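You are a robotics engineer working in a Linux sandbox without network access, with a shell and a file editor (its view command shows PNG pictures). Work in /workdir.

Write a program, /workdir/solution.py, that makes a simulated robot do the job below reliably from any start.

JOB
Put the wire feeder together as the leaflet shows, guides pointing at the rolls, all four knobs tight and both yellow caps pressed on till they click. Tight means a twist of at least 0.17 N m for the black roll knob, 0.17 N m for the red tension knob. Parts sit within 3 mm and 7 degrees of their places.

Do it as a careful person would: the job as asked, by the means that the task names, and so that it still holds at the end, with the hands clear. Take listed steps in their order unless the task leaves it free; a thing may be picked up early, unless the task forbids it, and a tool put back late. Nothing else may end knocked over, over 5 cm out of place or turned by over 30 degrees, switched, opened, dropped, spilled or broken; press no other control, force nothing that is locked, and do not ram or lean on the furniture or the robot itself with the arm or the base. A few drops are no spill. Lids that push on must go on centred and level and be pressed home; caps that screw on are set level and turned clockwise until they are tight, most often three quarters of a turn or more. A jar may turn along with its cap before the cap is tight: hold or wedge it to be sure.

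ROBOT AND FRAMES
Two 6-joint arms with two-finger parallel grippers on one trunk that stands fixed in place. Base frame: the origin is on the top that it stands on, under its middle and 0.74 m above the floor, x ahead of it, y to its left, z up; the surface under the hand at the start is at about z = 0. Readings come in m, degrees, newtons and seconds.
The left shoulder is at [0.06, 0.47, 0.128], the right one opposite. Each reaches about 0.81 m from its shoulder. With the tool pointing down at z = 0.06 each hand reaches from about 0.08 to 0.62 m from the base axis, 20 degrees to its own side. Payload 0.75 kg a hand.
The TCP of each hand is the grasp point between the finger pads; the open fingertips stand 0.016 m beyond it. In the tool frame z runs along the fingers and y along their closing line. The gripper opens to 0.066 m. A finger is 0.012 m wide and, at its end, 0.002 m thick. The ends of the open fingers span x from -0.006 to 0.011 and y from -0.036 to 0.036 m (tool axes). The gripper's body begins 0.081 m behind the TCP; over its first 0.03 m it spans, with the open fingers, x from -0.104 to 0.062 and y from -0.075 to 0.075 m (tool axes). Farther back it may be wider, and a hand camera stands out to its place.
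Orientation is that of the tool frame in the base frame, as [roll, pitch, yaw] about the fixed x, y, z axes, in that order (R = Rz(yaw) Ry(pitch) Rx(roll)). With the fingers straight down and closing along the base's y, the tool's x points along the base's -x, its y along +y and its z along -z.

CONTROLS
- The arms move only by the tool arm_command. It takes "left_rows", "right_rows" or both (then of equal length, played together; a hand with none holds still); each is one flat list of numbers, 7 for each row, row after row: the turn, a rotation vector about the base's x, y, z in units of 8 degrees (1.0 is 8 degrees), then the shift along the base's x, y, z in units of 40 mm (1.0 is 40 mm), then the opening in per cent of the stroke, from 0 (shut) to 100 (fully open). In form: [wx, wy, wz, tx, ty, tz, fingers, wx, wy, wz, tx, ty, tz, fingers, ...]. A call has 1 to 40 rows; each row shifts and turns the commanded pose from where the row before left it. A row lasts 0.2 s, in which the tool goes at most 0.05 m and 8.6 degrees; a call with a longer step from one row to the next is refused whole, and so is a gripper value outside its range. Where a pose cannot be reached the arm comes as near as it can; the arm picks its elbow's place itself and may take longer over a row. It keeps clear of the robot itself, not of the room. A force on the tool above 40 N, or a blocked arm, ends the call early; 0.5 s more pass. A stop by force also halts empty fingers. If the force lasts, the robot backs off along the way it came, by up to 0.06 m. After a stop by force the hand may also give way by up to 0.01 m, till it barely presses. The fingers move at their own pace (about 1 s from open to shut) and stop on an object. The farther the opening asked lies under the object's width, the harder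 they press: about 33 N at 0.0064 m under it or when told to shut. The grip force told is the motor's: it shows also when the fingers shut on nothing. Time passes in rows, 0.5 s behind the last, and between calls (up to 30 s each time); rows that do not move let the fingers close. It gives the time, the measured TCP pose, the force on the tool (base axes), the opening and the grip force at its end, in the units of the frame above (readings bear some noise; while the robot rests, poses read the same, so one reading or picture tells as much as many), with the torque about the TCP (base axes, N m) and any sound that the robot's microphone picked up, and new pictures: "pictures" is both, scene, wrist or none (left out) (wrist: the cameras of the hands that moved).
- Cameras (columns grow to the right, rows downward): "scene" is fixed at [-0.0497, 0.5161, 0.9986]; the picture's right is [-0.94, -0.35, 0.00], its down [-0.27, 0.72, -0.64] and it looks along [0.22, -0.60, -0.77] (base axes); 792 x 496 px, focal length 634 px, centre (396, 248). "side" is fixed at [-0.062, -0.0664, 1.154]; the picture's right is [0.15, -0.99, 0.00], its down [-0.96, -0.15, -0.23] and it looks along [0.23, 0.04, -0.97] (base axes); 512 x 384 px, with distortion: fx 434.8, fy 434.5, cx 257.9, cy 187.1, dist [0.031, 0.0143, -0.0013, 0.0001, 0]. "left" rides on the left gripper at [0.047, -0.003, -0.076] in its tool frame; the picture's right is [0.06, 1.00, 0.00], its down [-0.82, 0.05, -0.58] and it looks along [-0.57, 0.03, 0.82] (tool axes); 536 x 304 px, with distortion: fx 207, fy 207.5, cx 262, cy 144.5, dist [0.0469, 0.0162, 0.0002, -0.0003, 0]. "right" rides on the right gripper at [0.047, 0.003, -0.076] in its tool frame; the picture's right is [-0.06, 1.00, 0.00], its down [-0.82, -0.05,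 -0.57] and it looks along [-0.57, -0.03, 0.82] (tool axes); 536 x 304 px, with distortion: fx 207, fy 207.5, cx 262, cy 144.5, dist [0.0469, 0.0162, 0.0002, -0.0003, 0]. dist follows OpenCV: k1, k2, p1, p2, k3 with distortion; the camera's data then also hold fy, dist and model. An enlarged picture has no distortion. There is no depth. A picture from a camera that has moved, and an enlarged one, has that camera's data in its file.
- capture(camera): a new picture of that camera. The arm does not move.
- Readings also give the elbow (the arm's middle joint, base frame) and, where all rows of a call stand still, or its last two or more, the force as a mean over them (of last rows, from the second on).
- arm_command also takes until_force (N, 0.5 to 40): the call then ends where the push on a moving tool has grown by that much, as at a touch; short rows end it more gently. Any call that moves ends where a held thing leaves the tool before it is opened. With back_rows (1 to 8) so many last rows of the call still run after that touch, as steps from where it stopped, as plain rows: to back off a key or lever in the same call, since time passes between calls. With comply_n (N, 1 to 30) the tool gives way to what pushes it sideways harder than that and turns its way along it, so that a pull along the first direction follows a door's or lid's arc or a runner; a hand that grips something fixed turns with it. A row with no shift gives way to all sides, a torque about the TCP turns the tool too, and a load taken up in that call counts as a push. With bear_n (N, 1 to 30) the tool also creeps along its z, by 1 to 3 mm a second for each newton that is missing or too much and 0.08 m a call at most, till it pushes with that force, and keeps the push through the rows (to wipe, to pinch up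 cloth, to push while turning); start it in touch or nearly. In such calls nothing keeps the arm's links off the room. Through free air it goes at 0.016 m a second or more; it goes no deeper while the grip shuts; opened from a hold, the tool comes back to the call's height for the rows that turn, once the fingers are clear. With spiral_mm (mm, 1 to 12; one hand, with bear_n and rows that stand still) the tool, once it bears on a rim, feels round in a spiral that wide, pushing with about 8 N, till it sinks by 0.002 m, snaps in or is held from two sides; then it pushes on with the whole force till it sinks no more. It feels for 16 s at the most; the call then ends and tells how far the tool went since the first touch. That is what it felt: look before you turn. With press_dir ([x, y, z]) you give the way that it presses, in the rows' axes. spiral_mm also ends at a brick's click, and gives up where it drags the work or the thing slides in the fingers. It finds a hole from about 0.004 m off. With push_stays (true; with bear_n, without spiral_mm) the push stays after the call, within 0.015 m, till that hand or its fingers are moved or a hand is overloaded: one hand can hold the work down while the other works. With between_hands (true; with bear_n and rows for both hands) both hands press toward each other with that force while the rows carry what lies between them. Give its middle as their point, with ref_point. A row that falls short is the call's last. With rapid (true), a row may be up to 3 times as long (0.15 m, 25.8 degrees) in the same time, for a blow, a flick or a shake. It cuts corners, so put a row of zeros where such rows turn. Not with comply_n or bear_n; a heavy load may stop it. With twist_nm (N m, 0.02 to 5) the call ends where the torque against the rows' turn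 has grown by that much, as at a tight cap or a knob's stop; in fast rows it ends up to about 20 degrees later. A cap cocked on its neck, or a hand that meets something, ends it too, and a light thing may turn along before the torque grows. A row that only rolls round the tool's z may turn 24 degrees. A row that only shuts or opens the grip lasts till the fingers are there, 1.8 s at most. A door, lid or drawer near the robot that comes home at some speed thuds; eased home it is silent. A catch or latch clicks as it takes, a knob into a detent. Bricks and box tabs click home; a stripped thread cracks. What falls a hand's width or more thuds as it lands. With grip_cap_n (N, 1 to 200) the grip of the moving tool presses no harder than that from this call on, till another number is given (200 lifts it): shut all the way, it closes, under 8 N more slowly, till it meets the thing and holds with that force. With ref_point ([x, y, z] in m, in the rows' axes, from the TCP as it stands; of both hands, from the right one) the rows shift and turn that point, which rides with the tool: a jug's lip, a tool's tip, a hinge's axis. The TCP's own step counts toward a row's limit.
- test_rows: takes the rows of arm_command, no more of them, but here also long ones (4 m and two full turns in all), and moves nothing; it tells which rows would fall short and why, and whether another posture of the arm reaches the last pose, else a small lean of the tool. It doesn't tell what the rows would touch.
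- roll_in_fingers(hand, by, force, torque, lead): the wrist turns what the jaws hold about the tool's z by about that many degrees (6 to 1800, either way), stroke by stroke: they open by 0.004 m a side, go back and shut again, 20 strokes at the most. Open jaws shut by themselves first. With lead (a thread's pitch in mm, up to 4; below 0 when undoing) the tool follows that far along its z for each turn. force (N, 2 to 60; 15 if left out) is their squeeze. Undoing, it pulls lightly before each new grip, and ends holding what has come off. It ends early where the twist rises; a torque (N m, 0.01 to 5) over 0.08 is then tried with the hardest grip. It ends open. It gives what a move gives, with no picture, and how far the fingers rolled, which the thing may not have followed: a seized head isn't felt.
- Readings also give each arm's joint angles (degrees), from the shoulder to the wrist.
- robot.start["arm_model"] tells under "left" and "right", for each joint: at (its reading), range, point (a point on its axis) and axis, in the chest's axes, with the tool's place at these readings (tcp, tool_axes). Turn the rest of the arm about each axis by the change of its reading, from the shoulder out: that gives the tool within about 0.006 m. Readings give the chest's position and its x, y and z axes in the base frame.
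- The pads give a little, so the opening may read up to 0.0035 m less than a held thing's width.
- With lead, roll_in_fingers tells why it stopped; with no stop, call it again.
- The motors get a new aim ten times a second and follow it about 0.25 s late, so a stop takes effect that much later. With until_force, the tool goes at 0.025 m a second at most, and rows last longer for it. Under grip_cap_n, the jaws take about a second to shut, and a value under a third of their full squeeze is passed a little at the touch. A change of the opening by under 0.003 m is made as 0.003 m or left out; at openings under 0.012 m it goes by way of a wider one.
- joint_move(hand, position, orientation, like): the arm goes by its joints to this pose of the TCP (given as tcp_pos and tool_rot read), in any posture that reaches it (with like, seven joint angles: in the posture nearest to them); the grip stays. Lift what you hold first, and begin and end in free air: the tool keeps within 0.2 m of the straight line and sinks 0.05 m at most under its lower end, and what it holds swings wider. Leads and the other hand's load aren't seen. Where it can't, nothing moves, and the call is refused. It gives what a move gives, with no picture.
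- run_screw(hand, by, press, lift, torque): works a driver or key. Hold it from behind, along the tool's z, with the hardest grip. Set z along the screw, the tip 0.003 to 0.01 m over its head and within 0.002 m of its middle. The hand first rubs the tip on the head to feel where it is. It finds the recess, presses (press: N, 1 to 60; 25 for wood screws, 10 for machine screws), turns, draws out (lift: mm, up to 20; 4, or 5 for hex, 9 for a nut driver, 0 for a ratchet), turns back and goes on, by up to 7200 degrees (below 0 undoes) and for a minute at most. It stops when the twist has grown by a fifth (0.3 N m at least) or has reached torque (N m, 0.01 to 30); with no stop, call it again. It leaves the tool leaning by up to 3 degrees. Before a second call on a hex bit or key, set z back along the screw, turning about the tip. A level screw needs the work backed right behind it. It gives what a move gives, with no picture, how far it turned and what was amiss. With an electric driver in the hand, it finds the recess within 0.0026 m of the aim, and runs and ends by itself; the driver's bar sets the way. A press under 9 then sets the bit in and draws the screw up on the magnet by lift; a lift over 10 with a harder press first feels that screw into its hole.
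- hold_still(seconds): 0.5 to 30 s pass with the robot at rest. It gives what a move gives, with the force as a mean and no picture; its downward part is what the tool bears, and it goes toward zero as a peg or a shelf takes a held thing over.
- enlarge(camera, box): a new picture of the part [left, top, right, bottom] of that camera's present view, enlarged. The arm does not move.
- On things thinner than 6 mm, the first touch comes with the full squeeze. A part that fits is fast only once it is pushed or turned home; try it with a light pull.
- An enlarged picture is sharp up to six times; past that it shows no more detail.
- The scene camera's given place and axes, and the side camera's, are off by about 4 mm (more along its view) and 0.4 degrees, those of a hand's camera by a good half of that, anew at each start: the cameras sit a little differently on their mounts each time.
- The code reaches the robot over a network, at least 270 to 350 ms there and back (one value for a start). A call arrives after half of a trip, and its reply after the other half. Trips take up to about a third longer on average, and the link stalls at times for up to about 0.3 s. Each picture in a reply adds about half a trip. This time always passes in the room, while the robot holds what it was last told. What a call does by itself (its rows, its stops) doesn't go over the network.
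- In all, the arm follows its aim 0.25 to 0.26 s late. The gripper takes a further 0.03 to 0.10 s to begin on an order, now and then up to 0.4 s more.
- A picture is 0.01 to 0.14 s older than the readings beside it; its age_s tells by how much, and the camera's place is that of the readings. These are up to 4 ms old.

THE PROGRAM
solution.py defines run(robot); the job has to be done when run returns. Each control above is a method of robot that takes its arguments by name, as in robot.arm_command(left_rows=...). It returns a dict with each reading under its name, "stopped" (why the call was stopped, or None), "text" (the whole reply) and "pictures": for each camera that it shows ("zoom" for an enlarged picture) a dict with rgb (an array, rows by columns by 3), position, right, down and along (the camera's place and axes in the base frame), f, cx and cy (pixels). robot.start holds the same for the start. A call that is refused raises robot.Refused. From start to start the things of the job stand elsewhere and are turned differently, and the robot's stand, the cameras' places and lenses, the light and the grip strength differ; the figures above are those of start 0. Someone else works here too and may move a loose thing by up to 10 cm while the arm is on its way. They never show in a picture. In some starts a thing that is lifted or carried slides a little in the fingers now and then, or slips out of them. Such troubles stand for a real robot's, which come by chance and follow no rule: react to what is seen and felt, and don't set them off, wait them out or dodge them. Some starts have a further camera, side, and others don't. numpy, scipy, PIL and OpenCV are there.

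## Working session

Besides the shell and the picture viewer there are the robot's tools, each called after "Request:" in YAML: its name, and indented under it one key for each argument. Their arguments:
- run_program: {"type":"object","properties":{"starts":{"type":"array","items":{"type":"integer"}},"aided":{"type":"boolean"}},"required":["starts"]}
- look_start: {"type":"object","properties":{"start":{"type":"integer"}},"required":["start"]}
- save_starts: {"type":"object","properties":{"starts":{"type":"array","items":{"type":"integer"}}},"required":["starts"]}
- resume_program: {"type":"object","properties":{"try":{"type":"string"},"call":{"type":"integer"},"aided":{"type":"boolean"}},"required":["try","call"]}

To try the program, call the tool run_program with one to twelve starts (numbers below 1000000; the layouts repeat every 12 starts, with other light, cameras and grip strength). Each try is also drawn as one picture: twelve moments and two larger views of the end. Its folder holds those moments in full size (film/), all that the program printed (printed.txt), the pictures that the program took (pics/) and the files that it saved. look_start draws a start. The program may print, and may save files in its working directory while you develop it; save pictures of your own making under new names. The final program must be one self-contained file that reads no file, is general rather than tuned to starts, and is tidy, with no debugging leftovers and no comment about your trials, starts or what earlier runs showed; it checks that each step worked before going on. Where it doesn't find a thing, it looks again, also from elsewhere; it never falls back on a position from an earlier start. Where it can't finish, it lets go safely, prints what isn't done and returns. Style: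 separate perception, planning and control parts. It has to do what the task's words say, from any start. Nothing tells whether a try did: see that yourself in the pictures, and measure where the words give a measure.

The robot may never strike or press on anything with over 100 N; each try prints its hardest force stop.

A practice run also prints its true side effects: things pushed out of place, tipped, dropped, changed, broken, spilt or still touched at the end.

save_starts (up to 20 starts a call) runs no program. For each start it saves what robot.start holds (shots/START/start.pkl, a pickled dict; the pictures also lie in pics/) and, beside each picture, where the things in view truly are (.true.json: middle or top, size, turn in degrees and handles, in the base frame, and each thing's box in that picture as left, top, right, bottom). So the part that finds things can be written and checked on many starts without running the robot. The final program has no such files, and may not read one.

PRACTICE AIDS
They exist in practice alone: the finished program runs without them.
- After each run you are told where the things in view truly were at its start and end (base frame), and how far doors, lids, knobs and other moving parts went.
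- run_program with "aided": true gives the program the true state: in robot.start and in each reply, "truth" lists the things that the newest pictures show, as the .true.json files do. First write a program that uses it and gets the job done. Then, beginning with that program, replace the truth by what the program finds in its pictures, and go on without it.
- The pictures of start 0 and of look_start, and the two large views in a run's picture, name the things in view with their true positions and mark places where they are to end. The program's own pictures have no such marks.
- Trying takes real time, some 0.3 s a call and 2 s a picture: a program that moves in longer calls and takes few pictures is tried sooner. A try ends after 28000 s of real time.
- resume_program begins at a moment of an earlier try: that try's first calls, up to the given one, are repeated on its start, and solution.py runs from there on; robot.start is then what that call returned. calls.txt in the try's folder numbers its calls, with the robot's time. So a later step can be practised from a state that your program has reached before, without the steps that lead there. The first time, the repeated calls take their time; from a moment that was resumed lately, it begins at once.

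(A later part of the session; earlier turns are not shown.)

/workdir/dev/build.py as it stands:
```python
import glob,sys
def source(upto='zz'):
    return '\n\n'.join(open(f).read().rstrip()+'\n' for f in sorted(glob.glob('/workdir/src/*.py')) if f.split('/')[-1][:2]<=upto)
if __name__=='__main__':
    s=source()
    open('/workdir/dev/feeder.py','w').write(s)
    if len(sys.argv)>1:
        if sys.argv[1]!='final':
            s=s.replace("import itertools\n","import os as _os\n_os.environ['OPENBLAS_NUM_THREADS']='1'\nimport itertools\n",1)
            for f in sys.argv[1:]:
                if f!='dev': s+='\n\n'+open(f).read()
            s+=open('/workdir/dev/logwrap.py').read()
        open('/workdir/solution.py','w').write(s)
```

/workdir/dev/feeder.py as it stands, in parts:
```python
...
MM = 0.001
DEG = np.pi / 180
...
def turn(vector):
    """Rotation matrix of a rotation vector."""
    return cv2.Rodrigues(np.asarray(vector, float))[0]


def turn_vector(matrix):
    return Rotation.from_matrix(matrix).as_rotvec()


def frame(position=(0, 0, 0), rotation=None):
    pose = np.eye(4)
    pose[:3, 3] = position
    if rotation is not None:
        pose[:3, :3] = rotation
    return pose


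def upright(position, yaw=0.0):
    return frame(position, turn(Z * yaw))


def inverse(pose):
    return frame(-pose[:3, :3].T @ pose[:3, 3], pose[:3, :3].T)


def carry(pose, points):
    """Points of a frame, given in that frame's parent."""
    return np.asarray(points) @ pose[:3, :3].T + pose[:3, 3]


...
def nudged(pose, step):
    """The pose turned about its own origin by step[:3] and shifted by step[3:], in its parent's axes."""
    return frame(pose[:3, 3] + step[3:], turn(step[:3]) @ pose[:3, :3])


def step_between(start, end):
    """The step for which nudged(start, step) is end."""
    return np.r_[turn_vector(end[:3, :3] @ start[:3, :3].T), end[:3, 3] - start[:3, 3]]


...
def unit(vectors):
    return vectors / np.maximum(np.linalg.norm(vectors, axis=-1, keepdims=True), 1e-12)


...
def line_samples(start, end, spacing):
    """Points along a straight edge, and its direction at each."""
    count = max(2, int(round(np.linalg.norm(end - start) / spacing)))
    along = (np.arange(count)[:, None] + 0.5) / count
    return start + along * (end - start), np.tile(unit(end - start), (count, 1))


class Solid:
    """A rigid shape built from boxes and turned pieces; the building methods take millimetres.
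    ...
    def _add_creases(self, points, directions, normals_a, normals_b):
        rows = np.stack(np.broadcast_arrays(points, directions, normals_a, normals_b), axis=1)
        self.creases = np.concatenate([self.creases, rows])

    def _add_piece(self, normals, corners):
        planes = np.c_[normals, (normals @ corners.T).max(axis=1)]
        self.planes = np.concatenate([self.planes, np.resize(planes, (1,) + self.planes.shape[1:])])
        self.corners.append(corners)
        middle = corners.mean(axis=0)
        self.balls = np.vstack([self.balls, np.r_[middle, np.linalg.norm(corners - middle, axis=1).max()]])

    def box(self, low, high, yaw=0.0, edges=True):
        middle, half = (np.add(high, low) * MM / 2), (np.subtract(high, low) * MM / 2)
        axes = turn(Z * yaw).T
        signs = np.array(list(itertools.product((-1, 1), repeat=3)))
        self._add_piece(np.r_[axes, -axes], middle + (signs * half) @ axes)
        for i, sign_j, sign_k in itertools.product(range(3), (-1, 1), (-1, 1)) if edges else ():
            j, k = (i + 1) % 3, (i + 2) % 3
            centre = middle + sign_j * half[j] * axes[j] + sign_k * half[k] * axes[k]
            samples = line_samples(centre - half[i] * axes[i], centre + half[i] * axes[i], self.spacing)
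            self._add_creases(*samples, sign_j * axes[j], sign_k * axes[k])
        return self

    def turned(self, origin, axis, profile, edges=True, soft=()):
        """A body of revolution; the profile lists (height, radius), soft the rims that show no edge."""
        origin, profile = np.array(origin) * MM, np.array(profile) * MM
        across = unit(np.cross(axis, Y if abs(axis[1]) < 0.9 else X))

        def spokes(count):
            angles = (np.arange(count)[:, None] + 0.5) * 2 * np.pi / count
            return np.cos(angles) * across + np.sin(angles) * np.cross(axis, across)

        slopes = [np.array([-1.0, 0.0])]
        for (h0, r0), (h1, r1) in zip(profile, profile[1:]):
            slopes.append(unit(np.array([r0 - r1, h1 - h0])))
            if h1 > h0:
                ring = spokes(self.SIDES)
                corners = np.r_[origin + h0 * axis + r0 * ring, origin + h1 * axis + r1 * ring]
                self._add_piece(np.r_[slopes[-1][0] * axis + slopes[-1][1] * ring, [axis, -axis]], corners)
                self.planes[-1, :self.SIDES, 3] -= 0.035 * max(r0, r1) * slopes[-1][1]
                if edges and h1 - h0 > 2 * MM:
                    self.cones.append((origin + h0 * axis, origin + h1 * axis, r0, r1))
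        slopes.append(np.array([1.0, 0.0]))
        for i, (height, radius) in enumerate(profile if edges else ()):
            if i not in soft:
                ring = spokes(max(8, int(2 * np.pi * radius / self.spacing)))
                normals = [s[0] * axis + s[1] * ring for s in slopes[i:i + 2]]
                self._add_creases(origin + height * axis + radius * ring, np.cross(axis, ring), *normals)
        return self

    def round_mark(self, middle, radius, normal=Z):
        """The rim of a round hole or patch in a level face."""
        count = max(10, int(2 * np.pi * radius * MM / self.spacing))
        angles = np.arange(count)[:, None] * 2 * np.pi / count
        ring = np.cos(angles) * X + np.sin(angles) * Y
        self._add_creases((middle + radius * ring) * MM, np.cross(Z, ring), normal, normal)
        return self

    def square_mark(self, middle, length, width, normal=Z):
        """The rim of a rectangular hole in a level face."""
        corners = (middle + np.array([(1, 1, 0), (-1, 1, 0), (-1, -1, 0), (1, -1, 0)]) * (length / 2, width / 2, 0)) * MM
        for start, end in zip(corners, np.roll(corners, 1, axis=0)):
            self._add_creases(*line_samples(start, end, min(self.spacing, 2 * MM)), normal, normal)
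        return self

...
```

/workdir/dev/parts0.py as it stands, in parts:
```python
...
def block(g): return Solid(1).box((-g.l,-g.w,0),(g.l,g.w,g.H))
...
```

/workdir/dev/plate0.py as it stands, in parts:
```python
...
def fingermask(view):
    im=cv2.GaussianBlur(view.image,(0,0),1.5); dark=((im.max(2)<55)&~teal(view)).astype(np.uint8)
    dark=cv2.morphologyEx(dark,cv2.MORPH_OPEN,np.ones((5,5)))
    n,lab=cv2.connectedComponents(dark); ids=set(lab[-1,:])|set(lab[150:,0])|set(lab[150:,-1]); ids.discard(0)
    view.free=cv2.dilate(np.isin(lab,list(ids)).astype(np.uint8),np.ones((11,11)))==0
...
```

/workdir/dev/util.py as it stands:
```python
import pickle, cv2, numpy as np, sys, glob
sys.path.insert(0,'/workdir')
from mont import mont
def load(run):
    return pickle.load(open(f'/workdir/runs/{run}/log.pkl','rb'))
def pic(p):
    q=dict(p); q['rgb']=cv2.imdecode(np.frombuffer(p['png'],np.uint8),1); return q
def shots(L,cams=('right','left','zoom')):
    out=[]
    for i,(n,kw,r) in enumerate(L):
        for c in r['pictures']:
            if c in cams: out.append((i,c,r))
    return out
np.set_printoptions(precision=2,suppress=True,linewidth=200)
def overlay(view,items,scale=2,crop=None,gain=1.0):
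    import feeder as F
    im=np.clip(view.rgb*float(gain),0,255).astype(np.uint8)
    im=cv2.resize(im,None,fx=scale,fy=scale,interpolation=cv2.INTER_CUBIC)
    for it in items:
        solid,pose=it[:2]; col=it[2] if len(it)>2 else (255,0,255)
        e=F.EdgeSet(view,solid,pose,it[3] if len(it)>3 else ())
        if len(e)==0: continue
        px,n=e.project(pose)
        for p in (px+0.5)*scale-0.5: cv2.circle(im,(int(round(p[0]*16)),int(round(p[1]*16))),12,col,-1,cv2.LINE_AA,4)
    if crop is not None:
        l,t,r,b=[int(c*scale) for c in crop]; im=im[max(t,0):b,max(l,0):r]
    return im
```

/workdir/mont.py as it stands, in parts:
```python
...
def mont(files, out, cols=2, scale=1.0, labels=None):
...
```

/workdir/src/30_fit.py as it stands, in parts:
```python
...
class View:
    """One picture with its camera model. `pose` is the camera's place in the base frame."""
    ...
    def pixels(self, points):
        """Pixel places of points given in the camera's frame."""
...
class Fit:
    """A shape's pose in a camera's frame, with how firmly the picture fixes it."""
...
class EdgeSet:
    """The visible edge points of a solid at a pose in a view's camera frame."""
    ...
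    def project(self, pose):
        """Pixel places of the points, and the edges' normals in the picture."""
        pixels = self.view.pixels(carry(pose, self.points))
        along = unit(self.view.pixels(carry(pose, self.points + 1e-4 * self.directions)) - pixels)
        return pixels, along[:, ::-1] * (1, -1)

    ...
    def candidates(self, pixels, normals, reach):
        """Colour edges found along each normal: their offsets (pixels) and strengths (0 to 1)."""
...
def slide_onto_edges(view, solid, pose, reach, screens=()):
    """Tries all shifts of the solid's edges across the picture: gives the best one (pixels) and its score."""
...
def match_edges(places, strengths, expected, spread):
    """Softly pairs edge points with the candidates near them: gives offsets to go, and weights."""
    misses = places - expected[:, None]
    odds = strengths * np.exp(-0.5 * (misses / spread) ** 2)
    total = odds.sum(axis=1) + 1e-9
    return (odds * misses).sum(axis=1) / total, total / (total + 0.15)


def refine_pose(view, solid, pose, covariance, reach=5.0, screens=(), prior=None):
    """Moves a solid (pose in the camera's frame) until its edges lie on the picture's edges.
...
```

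View /workdir/tmp/a.png

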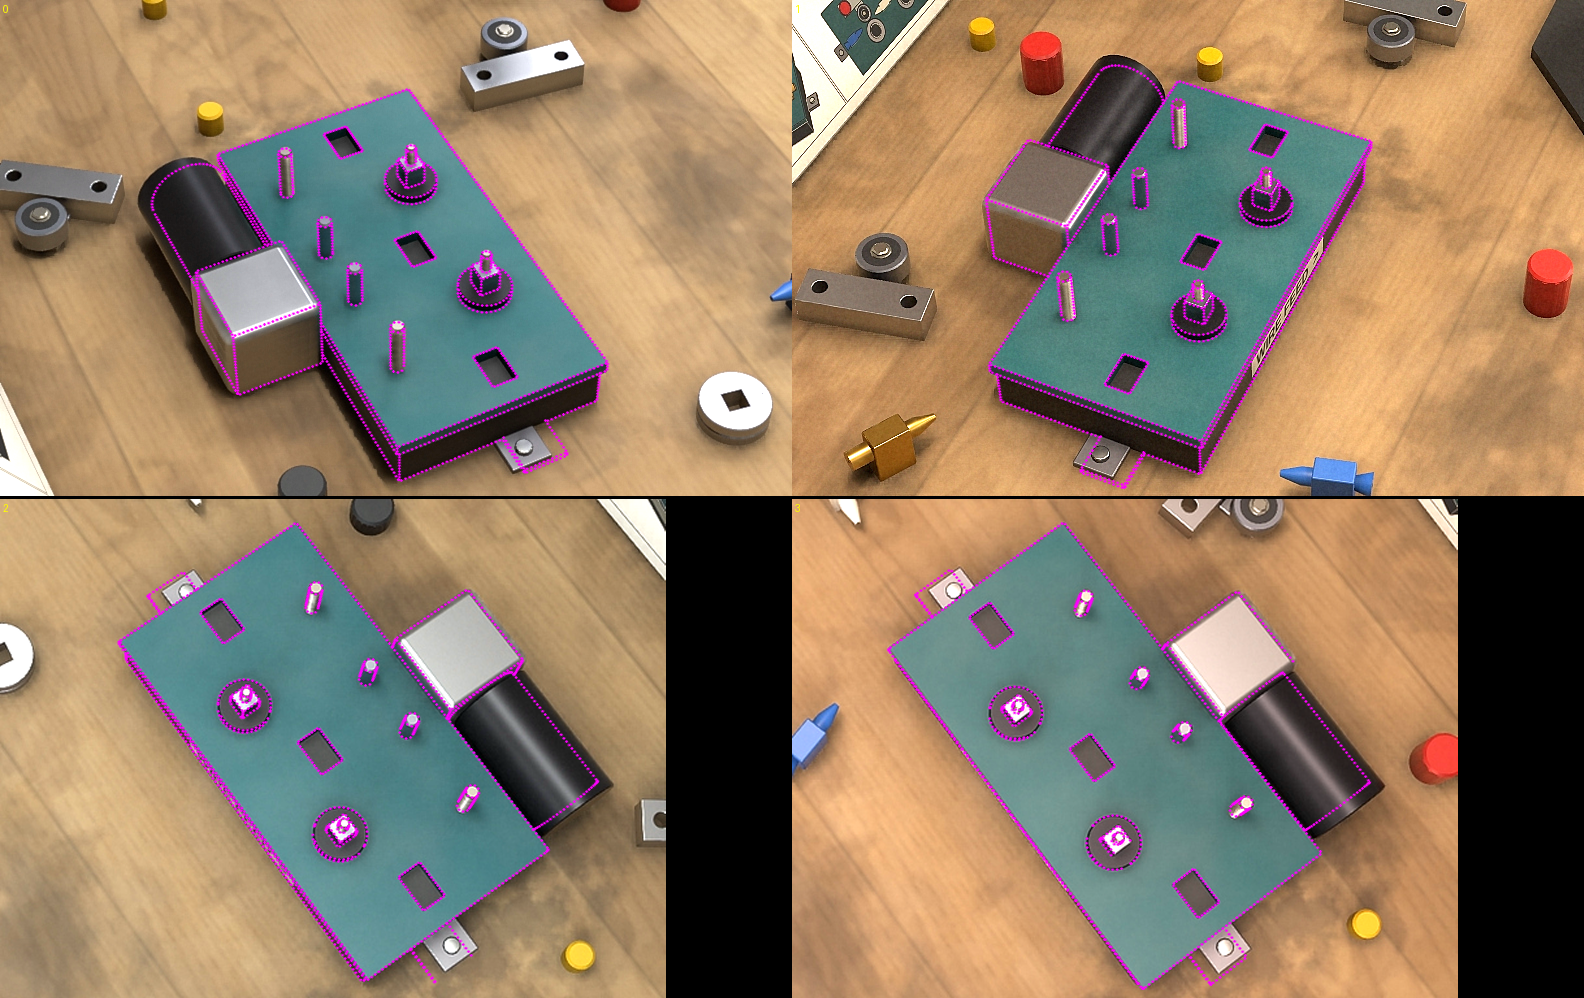

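```bash
cd /workdir; python3 - <<'EOF'
s=open('src/10_geometry.py').read()
a=s.index("    def box(self"); b=s.index("    def turned(")
s=s[:a]+'''    def block(self, corners, edges=True):
        """A piece with six flat faces; its corners come in the order of a box's (x slowest, z fastest)."""
        grid = np.reshape(corners, (2, 2, 2, 3)) * MM
        normals = np.zeros((3, 2, 3))
        for axis, side in itertools.product(range(3), range(2)):
            face = grid.take(side, axis)
            normal = unit(np.cross(face[1, 1] - face[0, 0], face[1, 0] - face[0, 1]))
            normals[axis, side] = normal * np.sign(normal @ (face[0, 0] - grid.mean(axis=(0, 1, 2))))
        self._add_piece(normals.reshape(6, 3), grid.reshape(8, 3))
        for (i, j), side_i, side_j in itertools.product(((1, 0), (2, 0), (2, 1)), range(2), range(2)) if edges else ():
            start, end = grid.take(side_i, i).take(side_j, j)
            self._add_creases(*line_samples(start, end, self.spacing), normals[i, side_i], normals[j, side_j])
        return self

    def box(self, low, high, edges=True):
        return self.block(list(itertools.product(*zip(low, high))), edges)

'''+s[b:]
open('src/10_geometry.py','w').write(s)
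EOF
cat > src/20_shapes.py <<'EOF'
# =============================================================================
# The feeder and its parts (millimetres)
# =============================================================================
# The plate's frame lies on its top face, in the middle pocket: x runs along the wire (blue to
# brass), y toward the motor. A part's frame lies under its middle; a guide points along its x.

PLATE_HEIGHT = 34 * MM
POCKETS = [(-94, 0), (0, 0), (94, 0)]
SHAFTS = [(-45, -20), (45, -20)]
PINS = [(-19, 46.1), (19, 46.1)]
STUDS = [(-71, 46.1), (71, 46.1)]


def plate_shape():
    shape = Solid(3.0).box((-118, -55, -8), (118, 70, 0)).box((-115.5, -52.5, -34), (115.5, 67.5, -8))
    shape.box((-26, 70, -34), (26, 122, 17), edges=False).turned((0, 96, -8), X, [(26, 25), (110, 25)], edges=False)
    shape.box((-141, -5, -34), (141, 20, -28), edges=False)
    shape.spacing = 2 * MM
    for x, y in POCKETS:
        shape.square_mark((x, y, 0), 23, 15)
    for x, y in SHAFTS:
        shape.turned((x, y, 0), Z, [(0, 14.9), (5.6, 14.9)]).turned((x, y, 0), Z, [(19.2, 2.8), (30.2, 2.8)])
        shape.box((x - 5.7, y - 5.7, 5.6), (x + 5.7, y + 5.7, 19.2))
    for x, y in PINS:
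        shape.turned((x, y, 0), Z, [(0, 3.9), (25.9, 3.9)])
    for x, y in STUDS:
        shape.turned((x, y, 0), Z, [(0, 3.7), (32.7, 3.7)])
    return shape


def guide_shape(tail):
    shape = Solid(1.2).box((-10.9, -6.9, 0), (10.9, 6.9, 29.9)).turned((0, 0, 21), X, NOSE, soft=(1,))
    return shape.turned((0, 0, 21), -X, tail, soft=range(1, len(tail) - 1))


def roll_shape():
    shape = Solid(1.5).turned((0, 0, 0), Z, [(0.3, 19.9), (13.3, 19.9), (14, 19.4)], soft=(1,))
    shape.spacing = 0.8 * MM
    return shape.square_mark((0, 0, 14), 12.5, 12.5).square_mark((0, 0, 0.3), 12.5, 12.5, -Z)


def lever_shape():
    shape = Solid(2.0).box((-37, -12, 0), (37, 12, 18)).box((-11, -45, 0), (11, -12, 3), edges=False)
    shape.turned((0, -28, 0), Z, [(4.5, 15), (17, 15), (18, 14.3)], soft=(1,)).round_mark((0, -28, 18), 11)
    shape.turned((0, -28, 0), Z, [(18, 5.5), (23, 4)], edges=False)
    shape.spacing = 1 * MM
    for x in (-26, 26):
        shape.round_mark((x, 0, 18), 4.65).round_mark((x, 0, 0), 4.65, -Z)
    return shape


def knob_shape(radius, height, chamfer):
    return Solid(1.2).turned((0, 0, 0), Z, [(0, radius), (height - chamfer, radius), (height, radius - chamfer)])


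NOSE = [(10.9, 4.95), (17.2, 4.95), (28.1, 1.7)]
PLATE = plate_shape()
EOF
python3 dev/build.py; cd dev; cat > fing.py <<'EOF'
from shapecal import *
F0=dict(a0=-6,a1=6,t=2,e0=0,zt=16,b0=-14,b1=14,T=22,e=0)
def fing(p,w):
    g=type('P',(),p); s=Solid(1.5)
    for k in (-1,1):
        c=[]
        for xa,xb in ((g.a0,g.b0),(g.a1,g.b1)):
            for ya,yb in ((g.e0,g.e),(g.t,g.T)):
                c+=[(xb,k*(w+yb),-20),(xa,k*(w+ya),g.zt)]
        s.block(c)
    return s
def tool(r,h='right'): return frame(r[h+'_tcp_pos'],Rotation.from_euler('xyz',r[h+'_tool_rot'],degrees=True).as_matrix())
if __name__=='__main__':
    ims=[]
    for run,i in (('004_start6',14),('004_start6',51),('004_start0',14),('004_start0',51)):
        L=load(run); r=L[i][2]; v=View(pic(r['pictures']['right'])); T=inverse(v.pose)@tool(r)
        v.rgb=(255*(v.rgb/255)**0.55).astype(np.uint8)
        ims.append(overlay(v,[(fing(F0,r['right_grip_width']*500),T)],2,(70,60,470,304)))
    print(inverse(T)*[1,1,1,1000])
    mont(ims,'/workdir/tmp/a.png',2)
EOF
python3 fing.py
```

```text
[[  -0.06   -0.82   -0.57   46.59]
 [   1.     -0.05   -0.03    3.56]
 [  -0.     -0.57    0.82  -75.75]
 [   0.      0.      0.   1000.  ]]
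```

View /workdir/tmp/a.png

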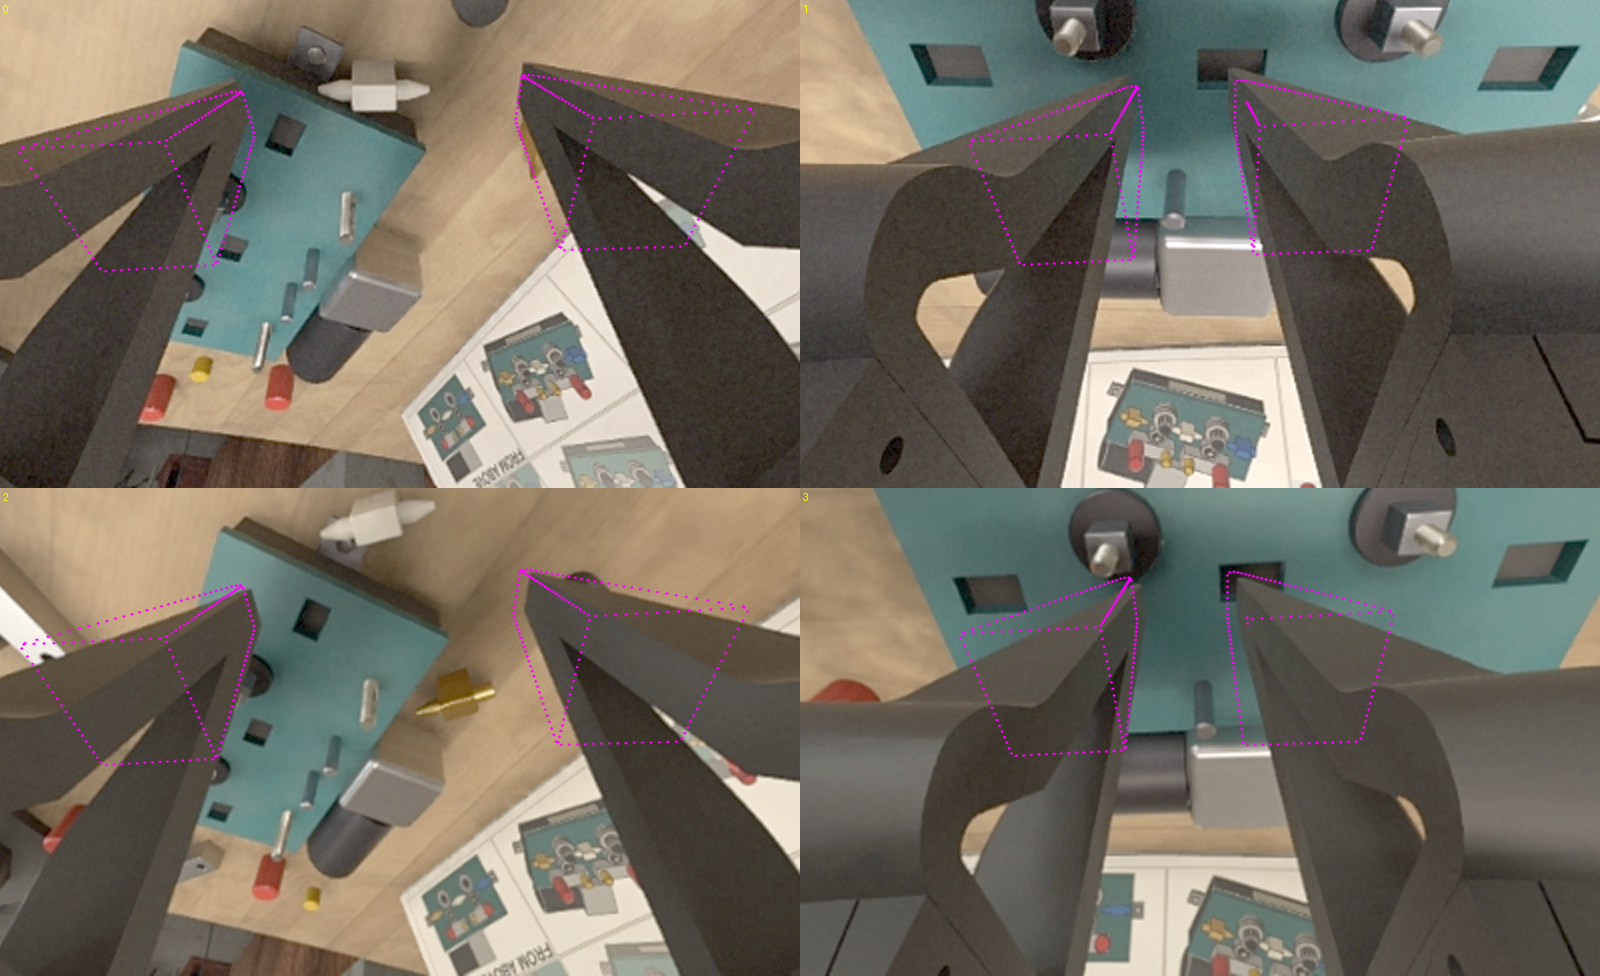

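```bash
cd /workdir/dev; cat > fing2.py <<'EOF'
from shapecal import *
from fing import tool
from scipy.optimize import least_squares
names='a t e0 b1 T b0 e'.split(); p0=np.array([6,2,0,14,22,-18,0.])
u=lambda n,a=0.1,b=0.9: np.linspace(a,b,n)[:,None]
def lines(p,w):
    a,t,e0,b1,T,b0,e=p; P=[];D=[]
    for k in (-1,1):
        for A,B,uu in (((a,t,16),(b1,T,-20),u(20,.03,.85)),((a,e0,16),(-a,e0,16),u(8)),((-a,e0,16),(b0,e,-45),u(24,.03,1))):
            A=(np.array(A)+[0,w,0])*[1,k,1]*MM;B=(np.array(B)+[0,w,0])*[1,k,1]*MM
            P.append(A+uu*(B-A)); D.append(np.tile(unit(B-A),(len(uu),1)))
    return np.concatenate(P),np.concatenate(D)
obs=[];mounts=[]
for run in ('004_start0','004_start2','004_start6'):
    L=load(run); Ms=np.array([inverse(tool(r))@View(pic(r['pictures'][c])).pose for i,c,r in shots(L,('right',))])
    M=frame(Ms[:,:3,3].mean(0),Rotation.from_matrix(Ms[:,:3,:3]).mean().as_matrix()); print(M[:3,3]*1000,Ms[:,:3,3].std(0)*1000,turn_vector(M[:3,:3])/DEG, np.std([step_between(M,m)[:3] for m in Ms],0)/DEG)
    for i in (1,3,4,7,12,15,50,51,52):
        r=L[i][2]; obs.append((len(mounts),View(pic(r['pictures']['right'])),r['right_grip_width']*500))
    mounts.append(M)
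for s in (1,3,4,5,7,8,9,10,11):
    r=pickle.load(open(f'/workdir/shots/{s}/start.pkl','rb')); obs.append((len(mounts),View(r['pictures']['right']),r['right_grip_width']*500)); mounts.append(M)
n=len(mounts); x=np.r_[p0,np.zeros(6*n)]
def proj(x,o):
    g,v,w=o; d=x[7+6*g:13+6*g]; T=inverse(nudged(mounts[g],np.r_[d[:3]*DEG,d[3:]*MM])); P,D=lines(x[:7],w)
    e=EdgeSet.__new__(EdgeSet); e.view,e.points,e.directions=v,P,D; return e,*e.project(T)
for reach,spread in ((14,7),(12,5),(8,3),(5,2),(4,1.2),(3,.8),(3,.6)):
    tg=[]
    for o in obs:
        e,px,nr=proj(x,o); pl,st=e.candidates(px,nr,reach); m,w=match_edges(pl,st**2,np.zeros(len(px)),spread); tg.append((px+nr*m[:,None],nr,np.sqrt(w)/spread))
    def res(x): return np.concatenate([((proj(x,o)[1]-t)*nr).sum(1)*w for o,(t,nr,w) in zip(obs,tg)]+[(x[:7]-p0)/4,(x[7:].reshape(n,6)/[.15,.15,.15,1.5,1.5,1.5]).ravel()*2])
    x=least_squares(res,x,max_nfev=3).x
print(dict(zip(names,x[:7].round(2).tolist()))); print(x[7:].reshape(n,6))
R=np.array([((proj(x,o)[1]-t)*nr).sum(1) for o,(t,nr,w) in zip(obs,tg)]); W=np.array([w*spread for t,nr,w in tg])**2
print(((R*W).sum(0)/W.sum(0)).reshape(2,-1).round(1)); print(W.mean(1))
EOF
time python3 fing2.py
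```

```text
[ 46.64   3.41 -75.8 ] [0.3  0.38 0.15] [-26.88 -28.5   90.2 ] [0.03 0.04 0.03]
[ 48.03   2.53 -75.84] [0.37 0.58 0.13] [-26.89 -28.49  90.17] [0.04 0.03 0.03]
[ 46.15   2.27 -75.88] [0.51 0.42 0.16] [-26.85 -28.57  90.23] [0.04 0.04 0.03]
{'a': 4.73, 't': 3.48, 'e0': -0.06, 'b1': 12.58, 'T': 17.17, 'b0': -26.96, 'e': 6.17}
[[ 0.3  -0.01  0.2   0.67 -1.44  1.07]
 [-0.03 -0.1   0.07 -4.53 -0.03  2.84]
 [ 0.09 -0.01  0.06 -3.97  1.42  0.05]
 [ 0.08 -0.02 -0.1  -4.89 -0.32  1.04]
 [ 0.13 -0.03 -0.08  0.11 -1.98 -1.77]
 [-0.11 -0.02  0.22 -2.11  0.    1.24]
 [-0.03 -0.04  0.03 -0.79 -0.09 -1.74]
 [ 0.06 -0.03  0.1  -2.83 -1.71 -0.16]
 [ 0.04 -0.   -0.   -1.53  0.87 -0.32]
 [-0.01 -0.05 -0.    0.68  1.45 -4.15]
 [ 0.01 -0.04  0.03 -2.42 -1.31 -2.47]
 [ 0.09 -0.07 -0.19 -2.93 -0.08  0.61]]
[[-0.1 -0.1 -0.1 -0.1 -0.1 -0.1 -0.1 -0.1 -0.1 -0.1 -0.  -0.1 -0.  -0.  -0.1 -0.1 -0.  -0.  -0.1 -0.  -0.1 -0.1 -0.1 -0.  -0.  -0.1 -0.1  0.  -0.  -0.  -0.  -0.  -0.   0.  -0.   0.  -0.   0.   0.
   0.   0.   0.   0.   0.  -0.   0.1  0.1  0.1  0.1  0.1  0.1  0. ]
 [-0.1 -0.1 -0.1 -0.1 -0.1 -0.1 -0.1 -0.1 -0.  -0.  -0.  -0.1 -0.  -0.  -0.  -0.  -0.  -0.  -0.  -0.  -0.  -0.   0.   0.  -0.  -0.  -0.   0.  -0.  -0.  -0.1  0.  -0.1 -0.  -0.  -0.  -0.  -0.1 -0.
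   0.   0.1 -0.1  0.   0.  -0.   0.   0.1  0.   0.1  0.1  0.1  0.1]]
[0.85 0.79 0.85 0.85 0.82 0.84 0.74 0.7  0.64 0.85 0.82 0.83 0.84 0.83 0.82 0.74 0.67 0.65 0.86 0.83 0.84 0.86 0.83 0.85 0.78 0.73 0.68 0.79 0.8  0.52 0.81 0.85 0.81 0.79 0.82 0.59]
real	0m31.249s
user	0m30.502s
sys	0m0.429s
```

```bash
cd /workdir; cat >> src/30_fit.py <<'EOF'


def locate(view, solid, pose, covariance, screens=(), guesses=1):
    """Finds a solid near an expected pose: slides several guesses onto the edges and refines the best."""
    edges = EdgeSet(view, solid, pose, screens)
    if len(edges) < 10:
        return Fit(pose, np.zeros((6, 6)), 0.0, len(edges))
    middle = edges.points.mean(axis=0, keepdims=True)
    pixel = view.pixels(carry(pose, middle))[0]
    moves = np.column_stack([view.pixels(carry(nudged(pose, 1e-5 * step), middle))[0] - pixel for step in np.eye(6)]) / 1e-5
    in_pixels = moves @ covariance @ moves.T + 0.25 * np.eye(2)
    step_per_pixel = covariance @ moves.T @ np.linalg.inv(in_pixels)
    reach = np.clip(3 * np.sqrt(in_pixels.diagonal().max()), 3, 70)
    steps = np.random.default_rng(0).normal(size=(guesses, 6)) @ np.linalg.cholesky(covariance).T
    steps[0] = 0
    slid = []
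    for step in steps:
        step = step - step_per_pixel @ moves @ step
        shift, score = slide_onto_edges(view, solid, nudged(pose, step), reach, screens)
        slid.append((score, nudged(pose, step + step_per_pixel @ shift)))
    slid.sort(key=lambda entry: -entry[0])
    starts = [start for _, start in slid[:1 + guesses // 10]] + [pose]
    fits = [refine_pose(view, solid, start, covariance, 6.0, screens, pose) for start in starts]
    return max(fits, key=lambda fit: fit.support * min(1.0, fit.count / (0.7 * len(edges))))


def in_axes(covariance, rotation):
    """The covariance of a step, for a step whose two vectors are multiplied by the rotation."""
    both = np.kron(np.eye(2), rotation)
    return both @ covariance @ both.T


def about_point(covariance, lever):
    """The covariance of a step, taken about a point that lies a lever away from its own."""
    move = np.eye(6)
    move[3:, :3] = np.cross(np.eye(3), lever).T
    return move @ covariance @ move.T


def scatter(degrees, millimetres):
    """A step's covariance from its standard deviations."""
    return np.diag(np.r_[np.broadcast_to(degrees, 3) * DEG, np.broadcast_to(millimetres, 3) * MM] ** 2)
EOF
cat > src/50_kinematics.py <<'EOF'
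# =============================================================================
# Control: the arm's joints
# =============================================================================

class Chain:
    """The six turning joints of an arm, from the robot's own model. Angles are in radians."""

    USED = [0, 1, 3, 4, 5, 6]

    def __init__(self, start, side):
        model = start['arm_model'][side]
        chest = frame(start['chest position'], np.transpose(start['chest axes']))
        self.rest = np.array(model['at'])[self.USED] * DEG
        self.limits = np.array(model['range'])[self.USED] * DEG
        self.points = carry(chest, np.array(model['point'])[self.USED])
        self.axes = unit(np.array(model['axis'])[self.USED] @ chest[:3, :3].T)
        self.tool = chest @ frame(model['tcp'], Rotation.from_matrix(np.transpose(model['tool_axes'])).as_matrix())
        self.shoulder = self.points[1]

    def place(self, angles):
        """The tool's pose at these angles, and a point and the direction of each joint's axis."""
        moved, points, axes = np.eye(4), [], []
        for point, axis, angle in zip(self.points, self.axes, angles - self.rest):
            points.append(carry(moved, point))
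            axes.append(moved[:3, :3] @ axis)
            rotation = turn(axis * angle)
            moved = moved @ frame(point - rotation @ point, rotation)
        return moved @ self.tool, np.array(points), np.array(axes)

    def pose(self, angles):
        return self.place(angles)[0]

    def slopes(self, angles):
        """The tool's pose, and its step for a small turn of each joint."""
        pose, points, axes = self.place(angles)
        return pose, np.c_[axes, np.cross(axes, pose[:3, 3] - points)].T

    def solve(self, pose, guess):
        """The angles near a guess that give a pose, and by how much (m or rad) they miss it."""
        angles = np.array(guess, float)
        for _ in range(30):
            reached, slopes = self.slopes(angles)
            miss = step_between(reached, pose)
            if np.abs(miss).max() < 1e-5:
                break
            change = np.linalg.solve(slopes.T @ slopes + 1e-5 * np.eye(6), slopes.T @ miss)
            angles += change * min(1.0, 0.5 / np.abs(change).max())
        return angles, np.abs(miss).max()
EOF
python3 dev/build.py; cd dev; cat > armerr0.py <<'EOF'
from shapecal import *
from plate0 import fingermask
from fing import tool
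import time
out={}
for run in ('004_start0','004_start2','004_start6'):
    L=load(run); ch=Chain(L[0][2],'right'); q=ch.rest; W=upright((0.272,-0.18,0.034),-90*DEG); res=[]
    for i,(n,kw,r) in enumerate(L):
        if 'right_tcp_pos' in r: Tt=tool(r); q,_=ch.solve(Tt,np.array(r['right_joint angles'])[ch.USED]*DEG); rr=r
        c=[c for c in r['pictures'] if c in('right','zoom')]
        if not c: res.append(dict(i=i,q=q,fit=None)); continue
        v=View(pic(r['pictures'][c[0]])); fingermask(v); T=inverse(v.pose)@W
        f=locate(v,PLATE,T,about_point(scatter(3,10),T[:3,3]),guesses=30)
        print(i,round(f.support,2),end='; ')
        res.append(dict(i=i,q=q,fit=f,tool=Tt,cam=v.pose,c=c[0],qr=np.array(rr['right_joint angles'])[ch.USED]*DEG,f=np.r_[rr['right_ft_torque'],rr['right_ft_force']]))
    print(); out[run]=(ch,res)
    D=np.array([(r['q']-r['qr'])/DEG for r in res if r['fit']]); print(D.mean(0),D.std(0))
pickle.dump(out,open('/workdir/tmp/armerr.pkl','wb'))
EOF
time python3 armerr0.py
cat > armerr1.py <<'EOF'
from shapecal import *
from scipy.optimize import least_squares
out=pickle.load(open('/workdir/tmp/armerr.pkl','rb'))
RM=turn(np.array([-26.87,-28.52,90.2])*DEG)
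MO={'004_start0':(46.64+.67+2.6,3.41-1.44,-75.8+1.07),'004_start2':(48.03-4.53+2.6,2.5,-75.84+2.84),'004_start6':(46.15-3.97+2.6,3.69,-75.83)}
def torques(ch,q):
    T,P,A=ch.place(q); masses=[(1,(P[1]+P[2]*2)/3,0.8),(2,(P[2]+P[3])/2,0.32),(3,(P[3]+P[4])/2,0.41),(4,P[4]*.6+P[5]*.4,0.11),(5,carry(T,(-0.012,0,-0.09)),0.6)]
    return np.array([sum(m*9.81*np.cross(c-P[j],-Z)@A[j] for k,c,m in masses if k>=j) for j in range(6)])
for run,(ch,res) in out.items():
    d=np.zeros(6); qp=res[0]['q']
    for r in res: d=np.clip(d+(r['q']-qp)/(0.2*DEG),-1,1); qp=r['q']; r['d']=d; r['tau']=torques(ch,r['q'])
    O=[r for r in res if r['fit'] and r['fit'].support>0.5]
    def err(x,r):
        dq=x[:6]+x[6:12]*r['tau']+x[12:18]*r['d']
        Tt=ch.pose(r['q']+dq*DEG); M=frame(np.array(MO[run])*MM,turn(x[18:21]*DEG)@RM); W=upright(np.array((272,-180,34))*MM+x[21:24]*MM,-90*DEG)
        return Tt,M,W
    def fun(x,sig):
        o=[x/sig]
        for r in O:
            Tt,M,W=err(x,r); e=step_between(Tt,W@inverse(r['fit'].pose)@inverse(M)); o.append(np.r_[e[:3]/DEG/0.15,e[3:]/MM/0.5])
        return np.concatenate(o)
    for nm,sg in (('off',[3]*6+[1e-3]*12),('off+grav',[3]*6+[2]*6+[1e-3]*6),('all',[3]*6+[2]*6+[.5]*6)):
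        sig=np.array(sg+[.3]*3+[10,10,3]); s=least_squares(fun,np.zeros(24),args=(sig,),x_scale=sig,loss='soft_l1',f_scale=2,max_nfev=8); R=s.fun[24:].reshape(-1,6)*[.15,.15,.15,.5,.5,.5]
        print(run,nm,'rms',R.std(0),'mad',np.median(np.abs(R),0)*1.48)
    print('  off',s.x[:6],'grav',s.x[6:12],'dir',s.x[12:18],'mount',s.x[18:21],'plate',s.x[21:])
    if run[-1]=='6':
        for r,e in zip(O,R): print(r['i'],r['c'][0],(r['q']/DEG).round(0),r['d'].round(0).astype(int),e)
EOF
time python3 armerr1.py
```

```text
0 0.71; 1 0.68; 2 0.66; 3 0.72; 4 0.72; 5 0.71; 6 0.69; 7 0.65; 8 0.68; 9 0.67; 10 0.67; 11 0.65; 12 0.65; 13 0.68; 14 0.76; 15 0.79; 16 0.67; 17 0.61; 18 0.65; 19 0.68; 20 0.68; 21 0.68; 22 0.69; 23 0.71; 24 0.7; 25 0.67; 26 0.72; 27 0.71; 28 0.69; 29 0.68; 30 0.68; 31 0.68; 32 0.7; 33 0.72; 34 0.72; 35 0.68; 36 0.69; 37 0.69; 39 0.69; 41 0.68; 43 0.69; 45 0.7; 47 0.69; 49 0.7; 50 0.71; 51 0.71; 52 0.7; 53 0.72; 54 0.7; 
[ 0.01 -0.   -0.   -0.    0.02  0.02] [0.05 0.04 0.04 0.04 0.05 0.06]
0 0.72; 1 0.61; 2 0.63; 3 0.67; 4 0.66; 5 0.66; 6 0.64; 7 0.61; 8 0.61; 9 0.62; 10 0.61; 11 0.6; 12 0.59; 13 0.64; 14 0.72; 15 0.74; 16 0.63; 17 0.44; 18 0.52; 19 0.66; 20 0.63; 21 0.66; 22 0.66; 23 0.66; 24 0.65; 25 0.66; 26 0.66; 27 0.67; 28 0.65; 29 0.62; 30 0.64; 31 0.66; 32 0.67; 33 0.68; 34 0.65; 35 0.62; 36 0.63; 37 0.64; 39 0.63; 41 0.65; 43 0.64; 45 0.65; 47 0.65; 49 0.65; 50 0.63; 51 0.6; 52 0.66; 53 0.68; 54 0.65; 
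[-0.   -0.   -0.01 -0.01  0.01 -0.  ] [0.04 0.04 0.05 0.03 0.05 0.06]
0 0.8; 1 0.76; 2 0.76; 3 0.78; 4 0.72; 5 0.75; 6 0.7; 7 0.72; 8 0.72; 9 0.73; 10 0.7; 11 0.7; 12 0.74; 13 0.7; 14 0.78; 15 0.84; 16 0.72; 17 0.7; 18 0.69; 19 0.73; 20 0.67; 21 0.72; 22 0.73; 23 0.75; 24 0.75; 25 0.74; 26 0.3; 27 0.75; 28 0.74; 29 0.75; 30 0.76; 31 0.74; 32 0.76; 33 0.76; 34 0.75; 35 0.73; 36 0.73; 37 0.73; 39 0.61; 41 0.75; 43 0.75; 45 0.73; 47 0.74; 49 0.74; 50 0.75; 51 0.74; 52 0.7; 53 0.51; 54 0.75; 
[-0.01 -0.01 -0.01 -0.01  0.02 -0.01] [0.04 0.04 0.04 0.05 0.05 0.05]
004_start0 off rms [0.14 0.19 0.1  0.63 0.41 0.55] mad [0.07 0.14 0.12 0.34 0.2  0.23]
004_start0 off+grav rms [0.09 0.15 0.08 0.5  0.42 0.53] mad [0.07 0.13 0.1  0.35 0.26 0.24]
004_start0 all rms [0.09 0.16 0.08 0.49 0.42 0.52] mad [0.07 0.14 0.1  0.34 0.24 0.22]
  off [-0.35 -0.64  0.77  1.14  0.01 -0.78] grav [ 0.    0.04 -0.14  0.52  0.21 -0.34] dir [ 0.   -0.02  0.   -0.01  0.01 -0.  ] mount [ 0.27 -0.09  0.2 ] plate [-2.7  10.71  1.44]
004_start2 off rms [0.11 0.15 0.09 0.61 0.49 0.37] mad [0.07 0.11 0.08 0.29 0.26 0.14]
004_start2 off+grav rms [0.19 0.19 0.15 1.45 0.59 1.03] mad [0.58 0.22 0.14 0.4  0.83 0.56]
004_start2 all rms [0.19 0.19 0.15 1.44 0.58 1.04] mad [0.59 0.22 0.14 0.37 0.77 0.54]
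  off [-0.77 -0.41  0.22 -0.47  0.94 -1.58] grav [-0.   -0.03  0.26 -0.01 -0.    0.  ] dir [-0.01 -0.01  0.01  0.    0.01 -0.01] mount [ 0.    0.   -0.01] plate [-2.74  4.09 -0.18]
004_start6 off rms [0.1  0.25 0.16 1.02 0.38 0.82] mad [0.05 0.29 0.11 0.44 0.37 0.48]
004_start6 off+grav rms [0.26 0.25 0.25 1.14 1.02 0.74] mad [0.29 2.86 0.56 0.33 0.88 0.91]
004_start6 all rms [0.26 0.25 0.24 1.14 1.02 0.74] mad [0.29 2.85 0.55 0.33 0.91 0.89]
  off [ 0.53 -0.14  0.13 -2.01 -0.82 -1.33] grav [ 0.    0.01  0.18 -0.02 -0.    0.  ] dir [ 0.    0.01 -0.    0.   -0.   -0.01] mount [ 0.   -0.01 -0.01] plate [-0.65  2.36  0.16]
0 r [ 21. -22.  86.   0. 116.  21.] [0 0 0 0 0 0] [-0.63 -2.24 -0.6  -2.71 -4.19  1.62]
1 r [ 38. -34. 122.   0.  93.  -7.] [ 1 -1  1 -1 -1 -1] [-0.35 -2.46 -0.05  0.24 -2.69  0.83]
2 r [ 45. -37. 143.   0.  75. -10.] [ 1 -1  1 -1 -1 -1] [-0.08 -2.27  0.22  2.22 -2.21  0.34]
3 r [ 28. -14. 122.  -0.  72. -62.] [-1  1 -1 -1 -1 -1] [-0.68 -2.07  0.35  2.9  -3.92  1.94]
4 r [ 29.   7.  95.  -0.  79. -81.] [ 1  1 -1 -1  1 -1] [-0.27 -1.72  0.    2.5  -3.28 -0.7 ]
5 r [ 46.  -2. 117.   0.  67. -44.] [ 1 -1  1  0 -1  1] [-0.17 -1.87  0.35  1.82 -1.4   0.06]
6 r [ 56.  11. 101.   0.  69.  -4.] [ 1  1 -1  0  1  1] [ 0.09 -2.13  0.36  0.1  -0.45 -0.6 ]
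7 r [ 60.  -6. 103.   0.  84.  60.] [ 1 -1  1  0  1  1] [ 0.38 -1.94  0.06 -0.97  0.   -0.37]
8 z [ 60.  -6. 103.   0.  84.  60.] [ 1 -1  1  0  1  1] [ 0.29 -2.21  0.06 -1.87  0.11 -0.17]
9 r [51.  1. 97. 15. 95. 51.] [-1  1 -1  1  1 -1] [-0.23 -1.97 -0.07 -0.62 -1.21 -1.84]
10 z [51.  1. 97. 15. 95. 51.] [-1  1 -1  1  1 -1] [-0.23 -1.78 -0.18 -0.11 -0.95 -1.66]
11 r [64.  2. 95. -6. 98. 64.] [ 1  1 -1 -1  1  1] [ 0.37 -2.04  0.19 -1.01  0.3  -0.93]
12 r [ 55. -14. 112.   9.  71.  53.] [-1 -1  1  1 -1 -1] [ 0.09 -2.34  0.04 -2.06  0.1   0.19]
13 r [ 77.  15.  85.   0.  80. 106.] [ 1  1 -1 -1  1  1] [ 0.78 -1.96  0.39 -3.44  0.7  -2.81]
14 r [ 65.  35.  54.   0.  92. 125.] [-1  1 -1 -1  1  1] [ 0.49 -1.93 -0.16 -2.33  0.85 -1.3 ]
15 r [ 55.  36.  55.   0.  90. 135.] [-1  1  1 -1 -1  1] [ 0.14 -1.96 -0.07 -1.4   0.41 -1.46]
16 r [ 57.  14.  98.  -0.  69. 147.] [ 1 -1  1 -1 -1  1] [ 0.35 -1.85  0.27 -0.17  0.87 -0.98]
17 r [61. 14. 97.  0. 70. 61.] [ 1 -1 -1  0  1 -1] [ 0.26 -1.95  0.28 -0.92  0.13 -1.12]
18 r [ 47.  -6. 123.   0.  64.  46.] [-1 -1  1  0 -1 -1] [-0.09 -1.91  0.45  0.73 -1.2  -0.08]
19 r [ 55.   2. 113.   0.  65.  54.] [ 1  1 -1  0  1  1] [ 0.17 -1.91  0.41  0.01 -0.7  -0.6 ]
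20 r [ 56.   2. 113.   0.  66.  56.] [ 1  1 -1  0  1  1] [ 0.11 -1.94  0.18 -0.03 -0.03 -0.4 ]
21 r [ 56.   2. 113.   0.  66.  56.] [-1  1 -1  0  1 -1] [ 0.19 -1.88  0.43 -0.18 -0.5  -0.67]
22 r [ 55.   2. 113.   0.  66.  55.] [-1  1 -1  0  1 -1] [ 0.19 -1.86  0.49  0.09 -0.53 -0.58]
23 r [ 53.   3. 113.   0.  66.  53.] [-1  1 -1  0  1 -1] [ 0.2  -1.91  0.41  0.09 -0.74 -0.34]
24 r [ 54.   2. 113.   0.  66.  54.] [ 1  1 -1  0  1  1] [ 0.2  -2.02  0.48  0.09 -0.67 -0.47]
25 r [ 54.   2. 113.   0.  66.  54.] [ 1  1 -1  0  1  1] [ 0.26 -1.96  0.43 -0.23 -0.49 -0.61]
27 r [ 54.   4. 111.   0.  66.  54.] [1 1 0 0 1 1] [ 0.21 -1.89  0.38 -0.13 -0.73 -0.58]
28 r [ 55.   3. 112.   0.  66.  54.] [ 1 -1  1  0  1  1] [ 0.2  -1.86  0.34  0.14 -0.5  -0.67]
29 r [ 55.   2. 114.   0.  66.  54.] [ 1 -1  1  0 -1  1] [ 0.14 -1.83  0.34 -0.01 -0.52 -0.59]
30 r [ 55.   2. 114.   0.  66.  54.] [ 1 -1  1  0 -1  1] [ 0.18 -1.83  0.34  0.13 -0.64 -0.66]
31 r [ 55.   2. 113.   0.  66.  55.] [ 1  1 -1  0 -1  1] [ 0.19 -1.82  0.38  0.18 -0.51 -0.54]
32 r [ 55.   2. 111.   0.  69.  55.] [ 1  0 -1  0  1  1] [ 0.2  -1.83  0.35  0.22 -0.54 -0.45]
33 r [ 55.   2. 111.   0.  68.  55.] [ 1  0  0  0 -1  1] [ 0.22 -2.04  0.34 -0.31 -0.27 -0.48]
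34 r [ 55.   2. 112.   0.  66.  55.] [ 1  1  1  0 -1  1] [ 0.24 -2.09  0.38 -0.37 -0.5  -0.46]
35 r [ 55.   4. 114.   0.  62.  55.] [ 1  1  1  0 -1  1] [ 0.23 -1.98  0.38 -0.04 -0.36 -0.63]
36 r [ 55.   4. 114.   0.  64.  55.] [1 1 0 0 1 1] [ 0.19 -1.85  0.4   0.05 -0.79 -0.86]
37 r [ 55.   3. 113.   0.  66.  55.] [ 1 -1 -1  0  1  1] [ 0.14 -2.17  0.38 -0.11 -0.48 -0.72]
39 r [ 55.   3. 113.   0.  66.  54.] [ 0 -1 -1  1  1  1] [ 0.55 -0.96  0.38  0.97 -0.61  0.25]
41 r [ 55.   3. 113.   0.  66.  55.] [ 0 -1 -1  1  1 -1] [ 0.15 -1.78  0.41  0.46 -0.61 -0.47]
43 r [ 55.   3. 112.  -0.  66.  55.] [-1 -1  1  1 -1 -1] [ 0.16 -1.87  0.4   0.1  -0.58 -0.56]
45 r [ 54.   2. 113.   0.  66.  54.] [ 1  1 -1 -1  1  1] [ 0.16 -1.93  0.45  0.14 -0.58 -0.71]
47 r [ 55.   2. 113.   0.  66.  55.] [-1  1 -1  1  1 -1] [ 0.17 -2.    0.46  0.25 -0.64 -0.49]
49 r [ 54.   3. 112.   0.  66.  54.] [ 1  1  1 -1 -1  1] [ 0.13 -1.98  0.4  -0.1  -0.48 -0.61]
50 r [ 55.   3. 112.   0.  66.  54.] [ 1  0  1 -1 -1  1] [ 0.21 -2.08  0.44 -0.13 -0.48 -0.54]
51 r [ 55.   3. 112.   0.  66.  54.] [ 1  0  1  0 -1  0] [ 0.22 -1.76  0.41  0.35 -0.83 -0.71]
52 r [ 55.   3. 112.   0.  66.  54.] [ 0  0  1 -1 -1  0] [ 0.15 -1.82  0.31  0.18 -0.63 -0.57]
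53 r [ 54.   3. 112.   0.  66.  54.] [ 0  0  1  0 -1 -1] [ 0.38 -1.04 -0.49 -0.37 -1.36 -0.64]
54 r [ 55.   3. 112.   0.  66.  54.] [ 1 -1  1 -1 -1  0] [ 0.18 -1.86  0.36  0.13 -0.64 -0.64]
real	0m50.785s
user	0m48.319s
sys	0m0.481s

real	0m37.758s
user	0m31.900s
sys	0m0.132s
```

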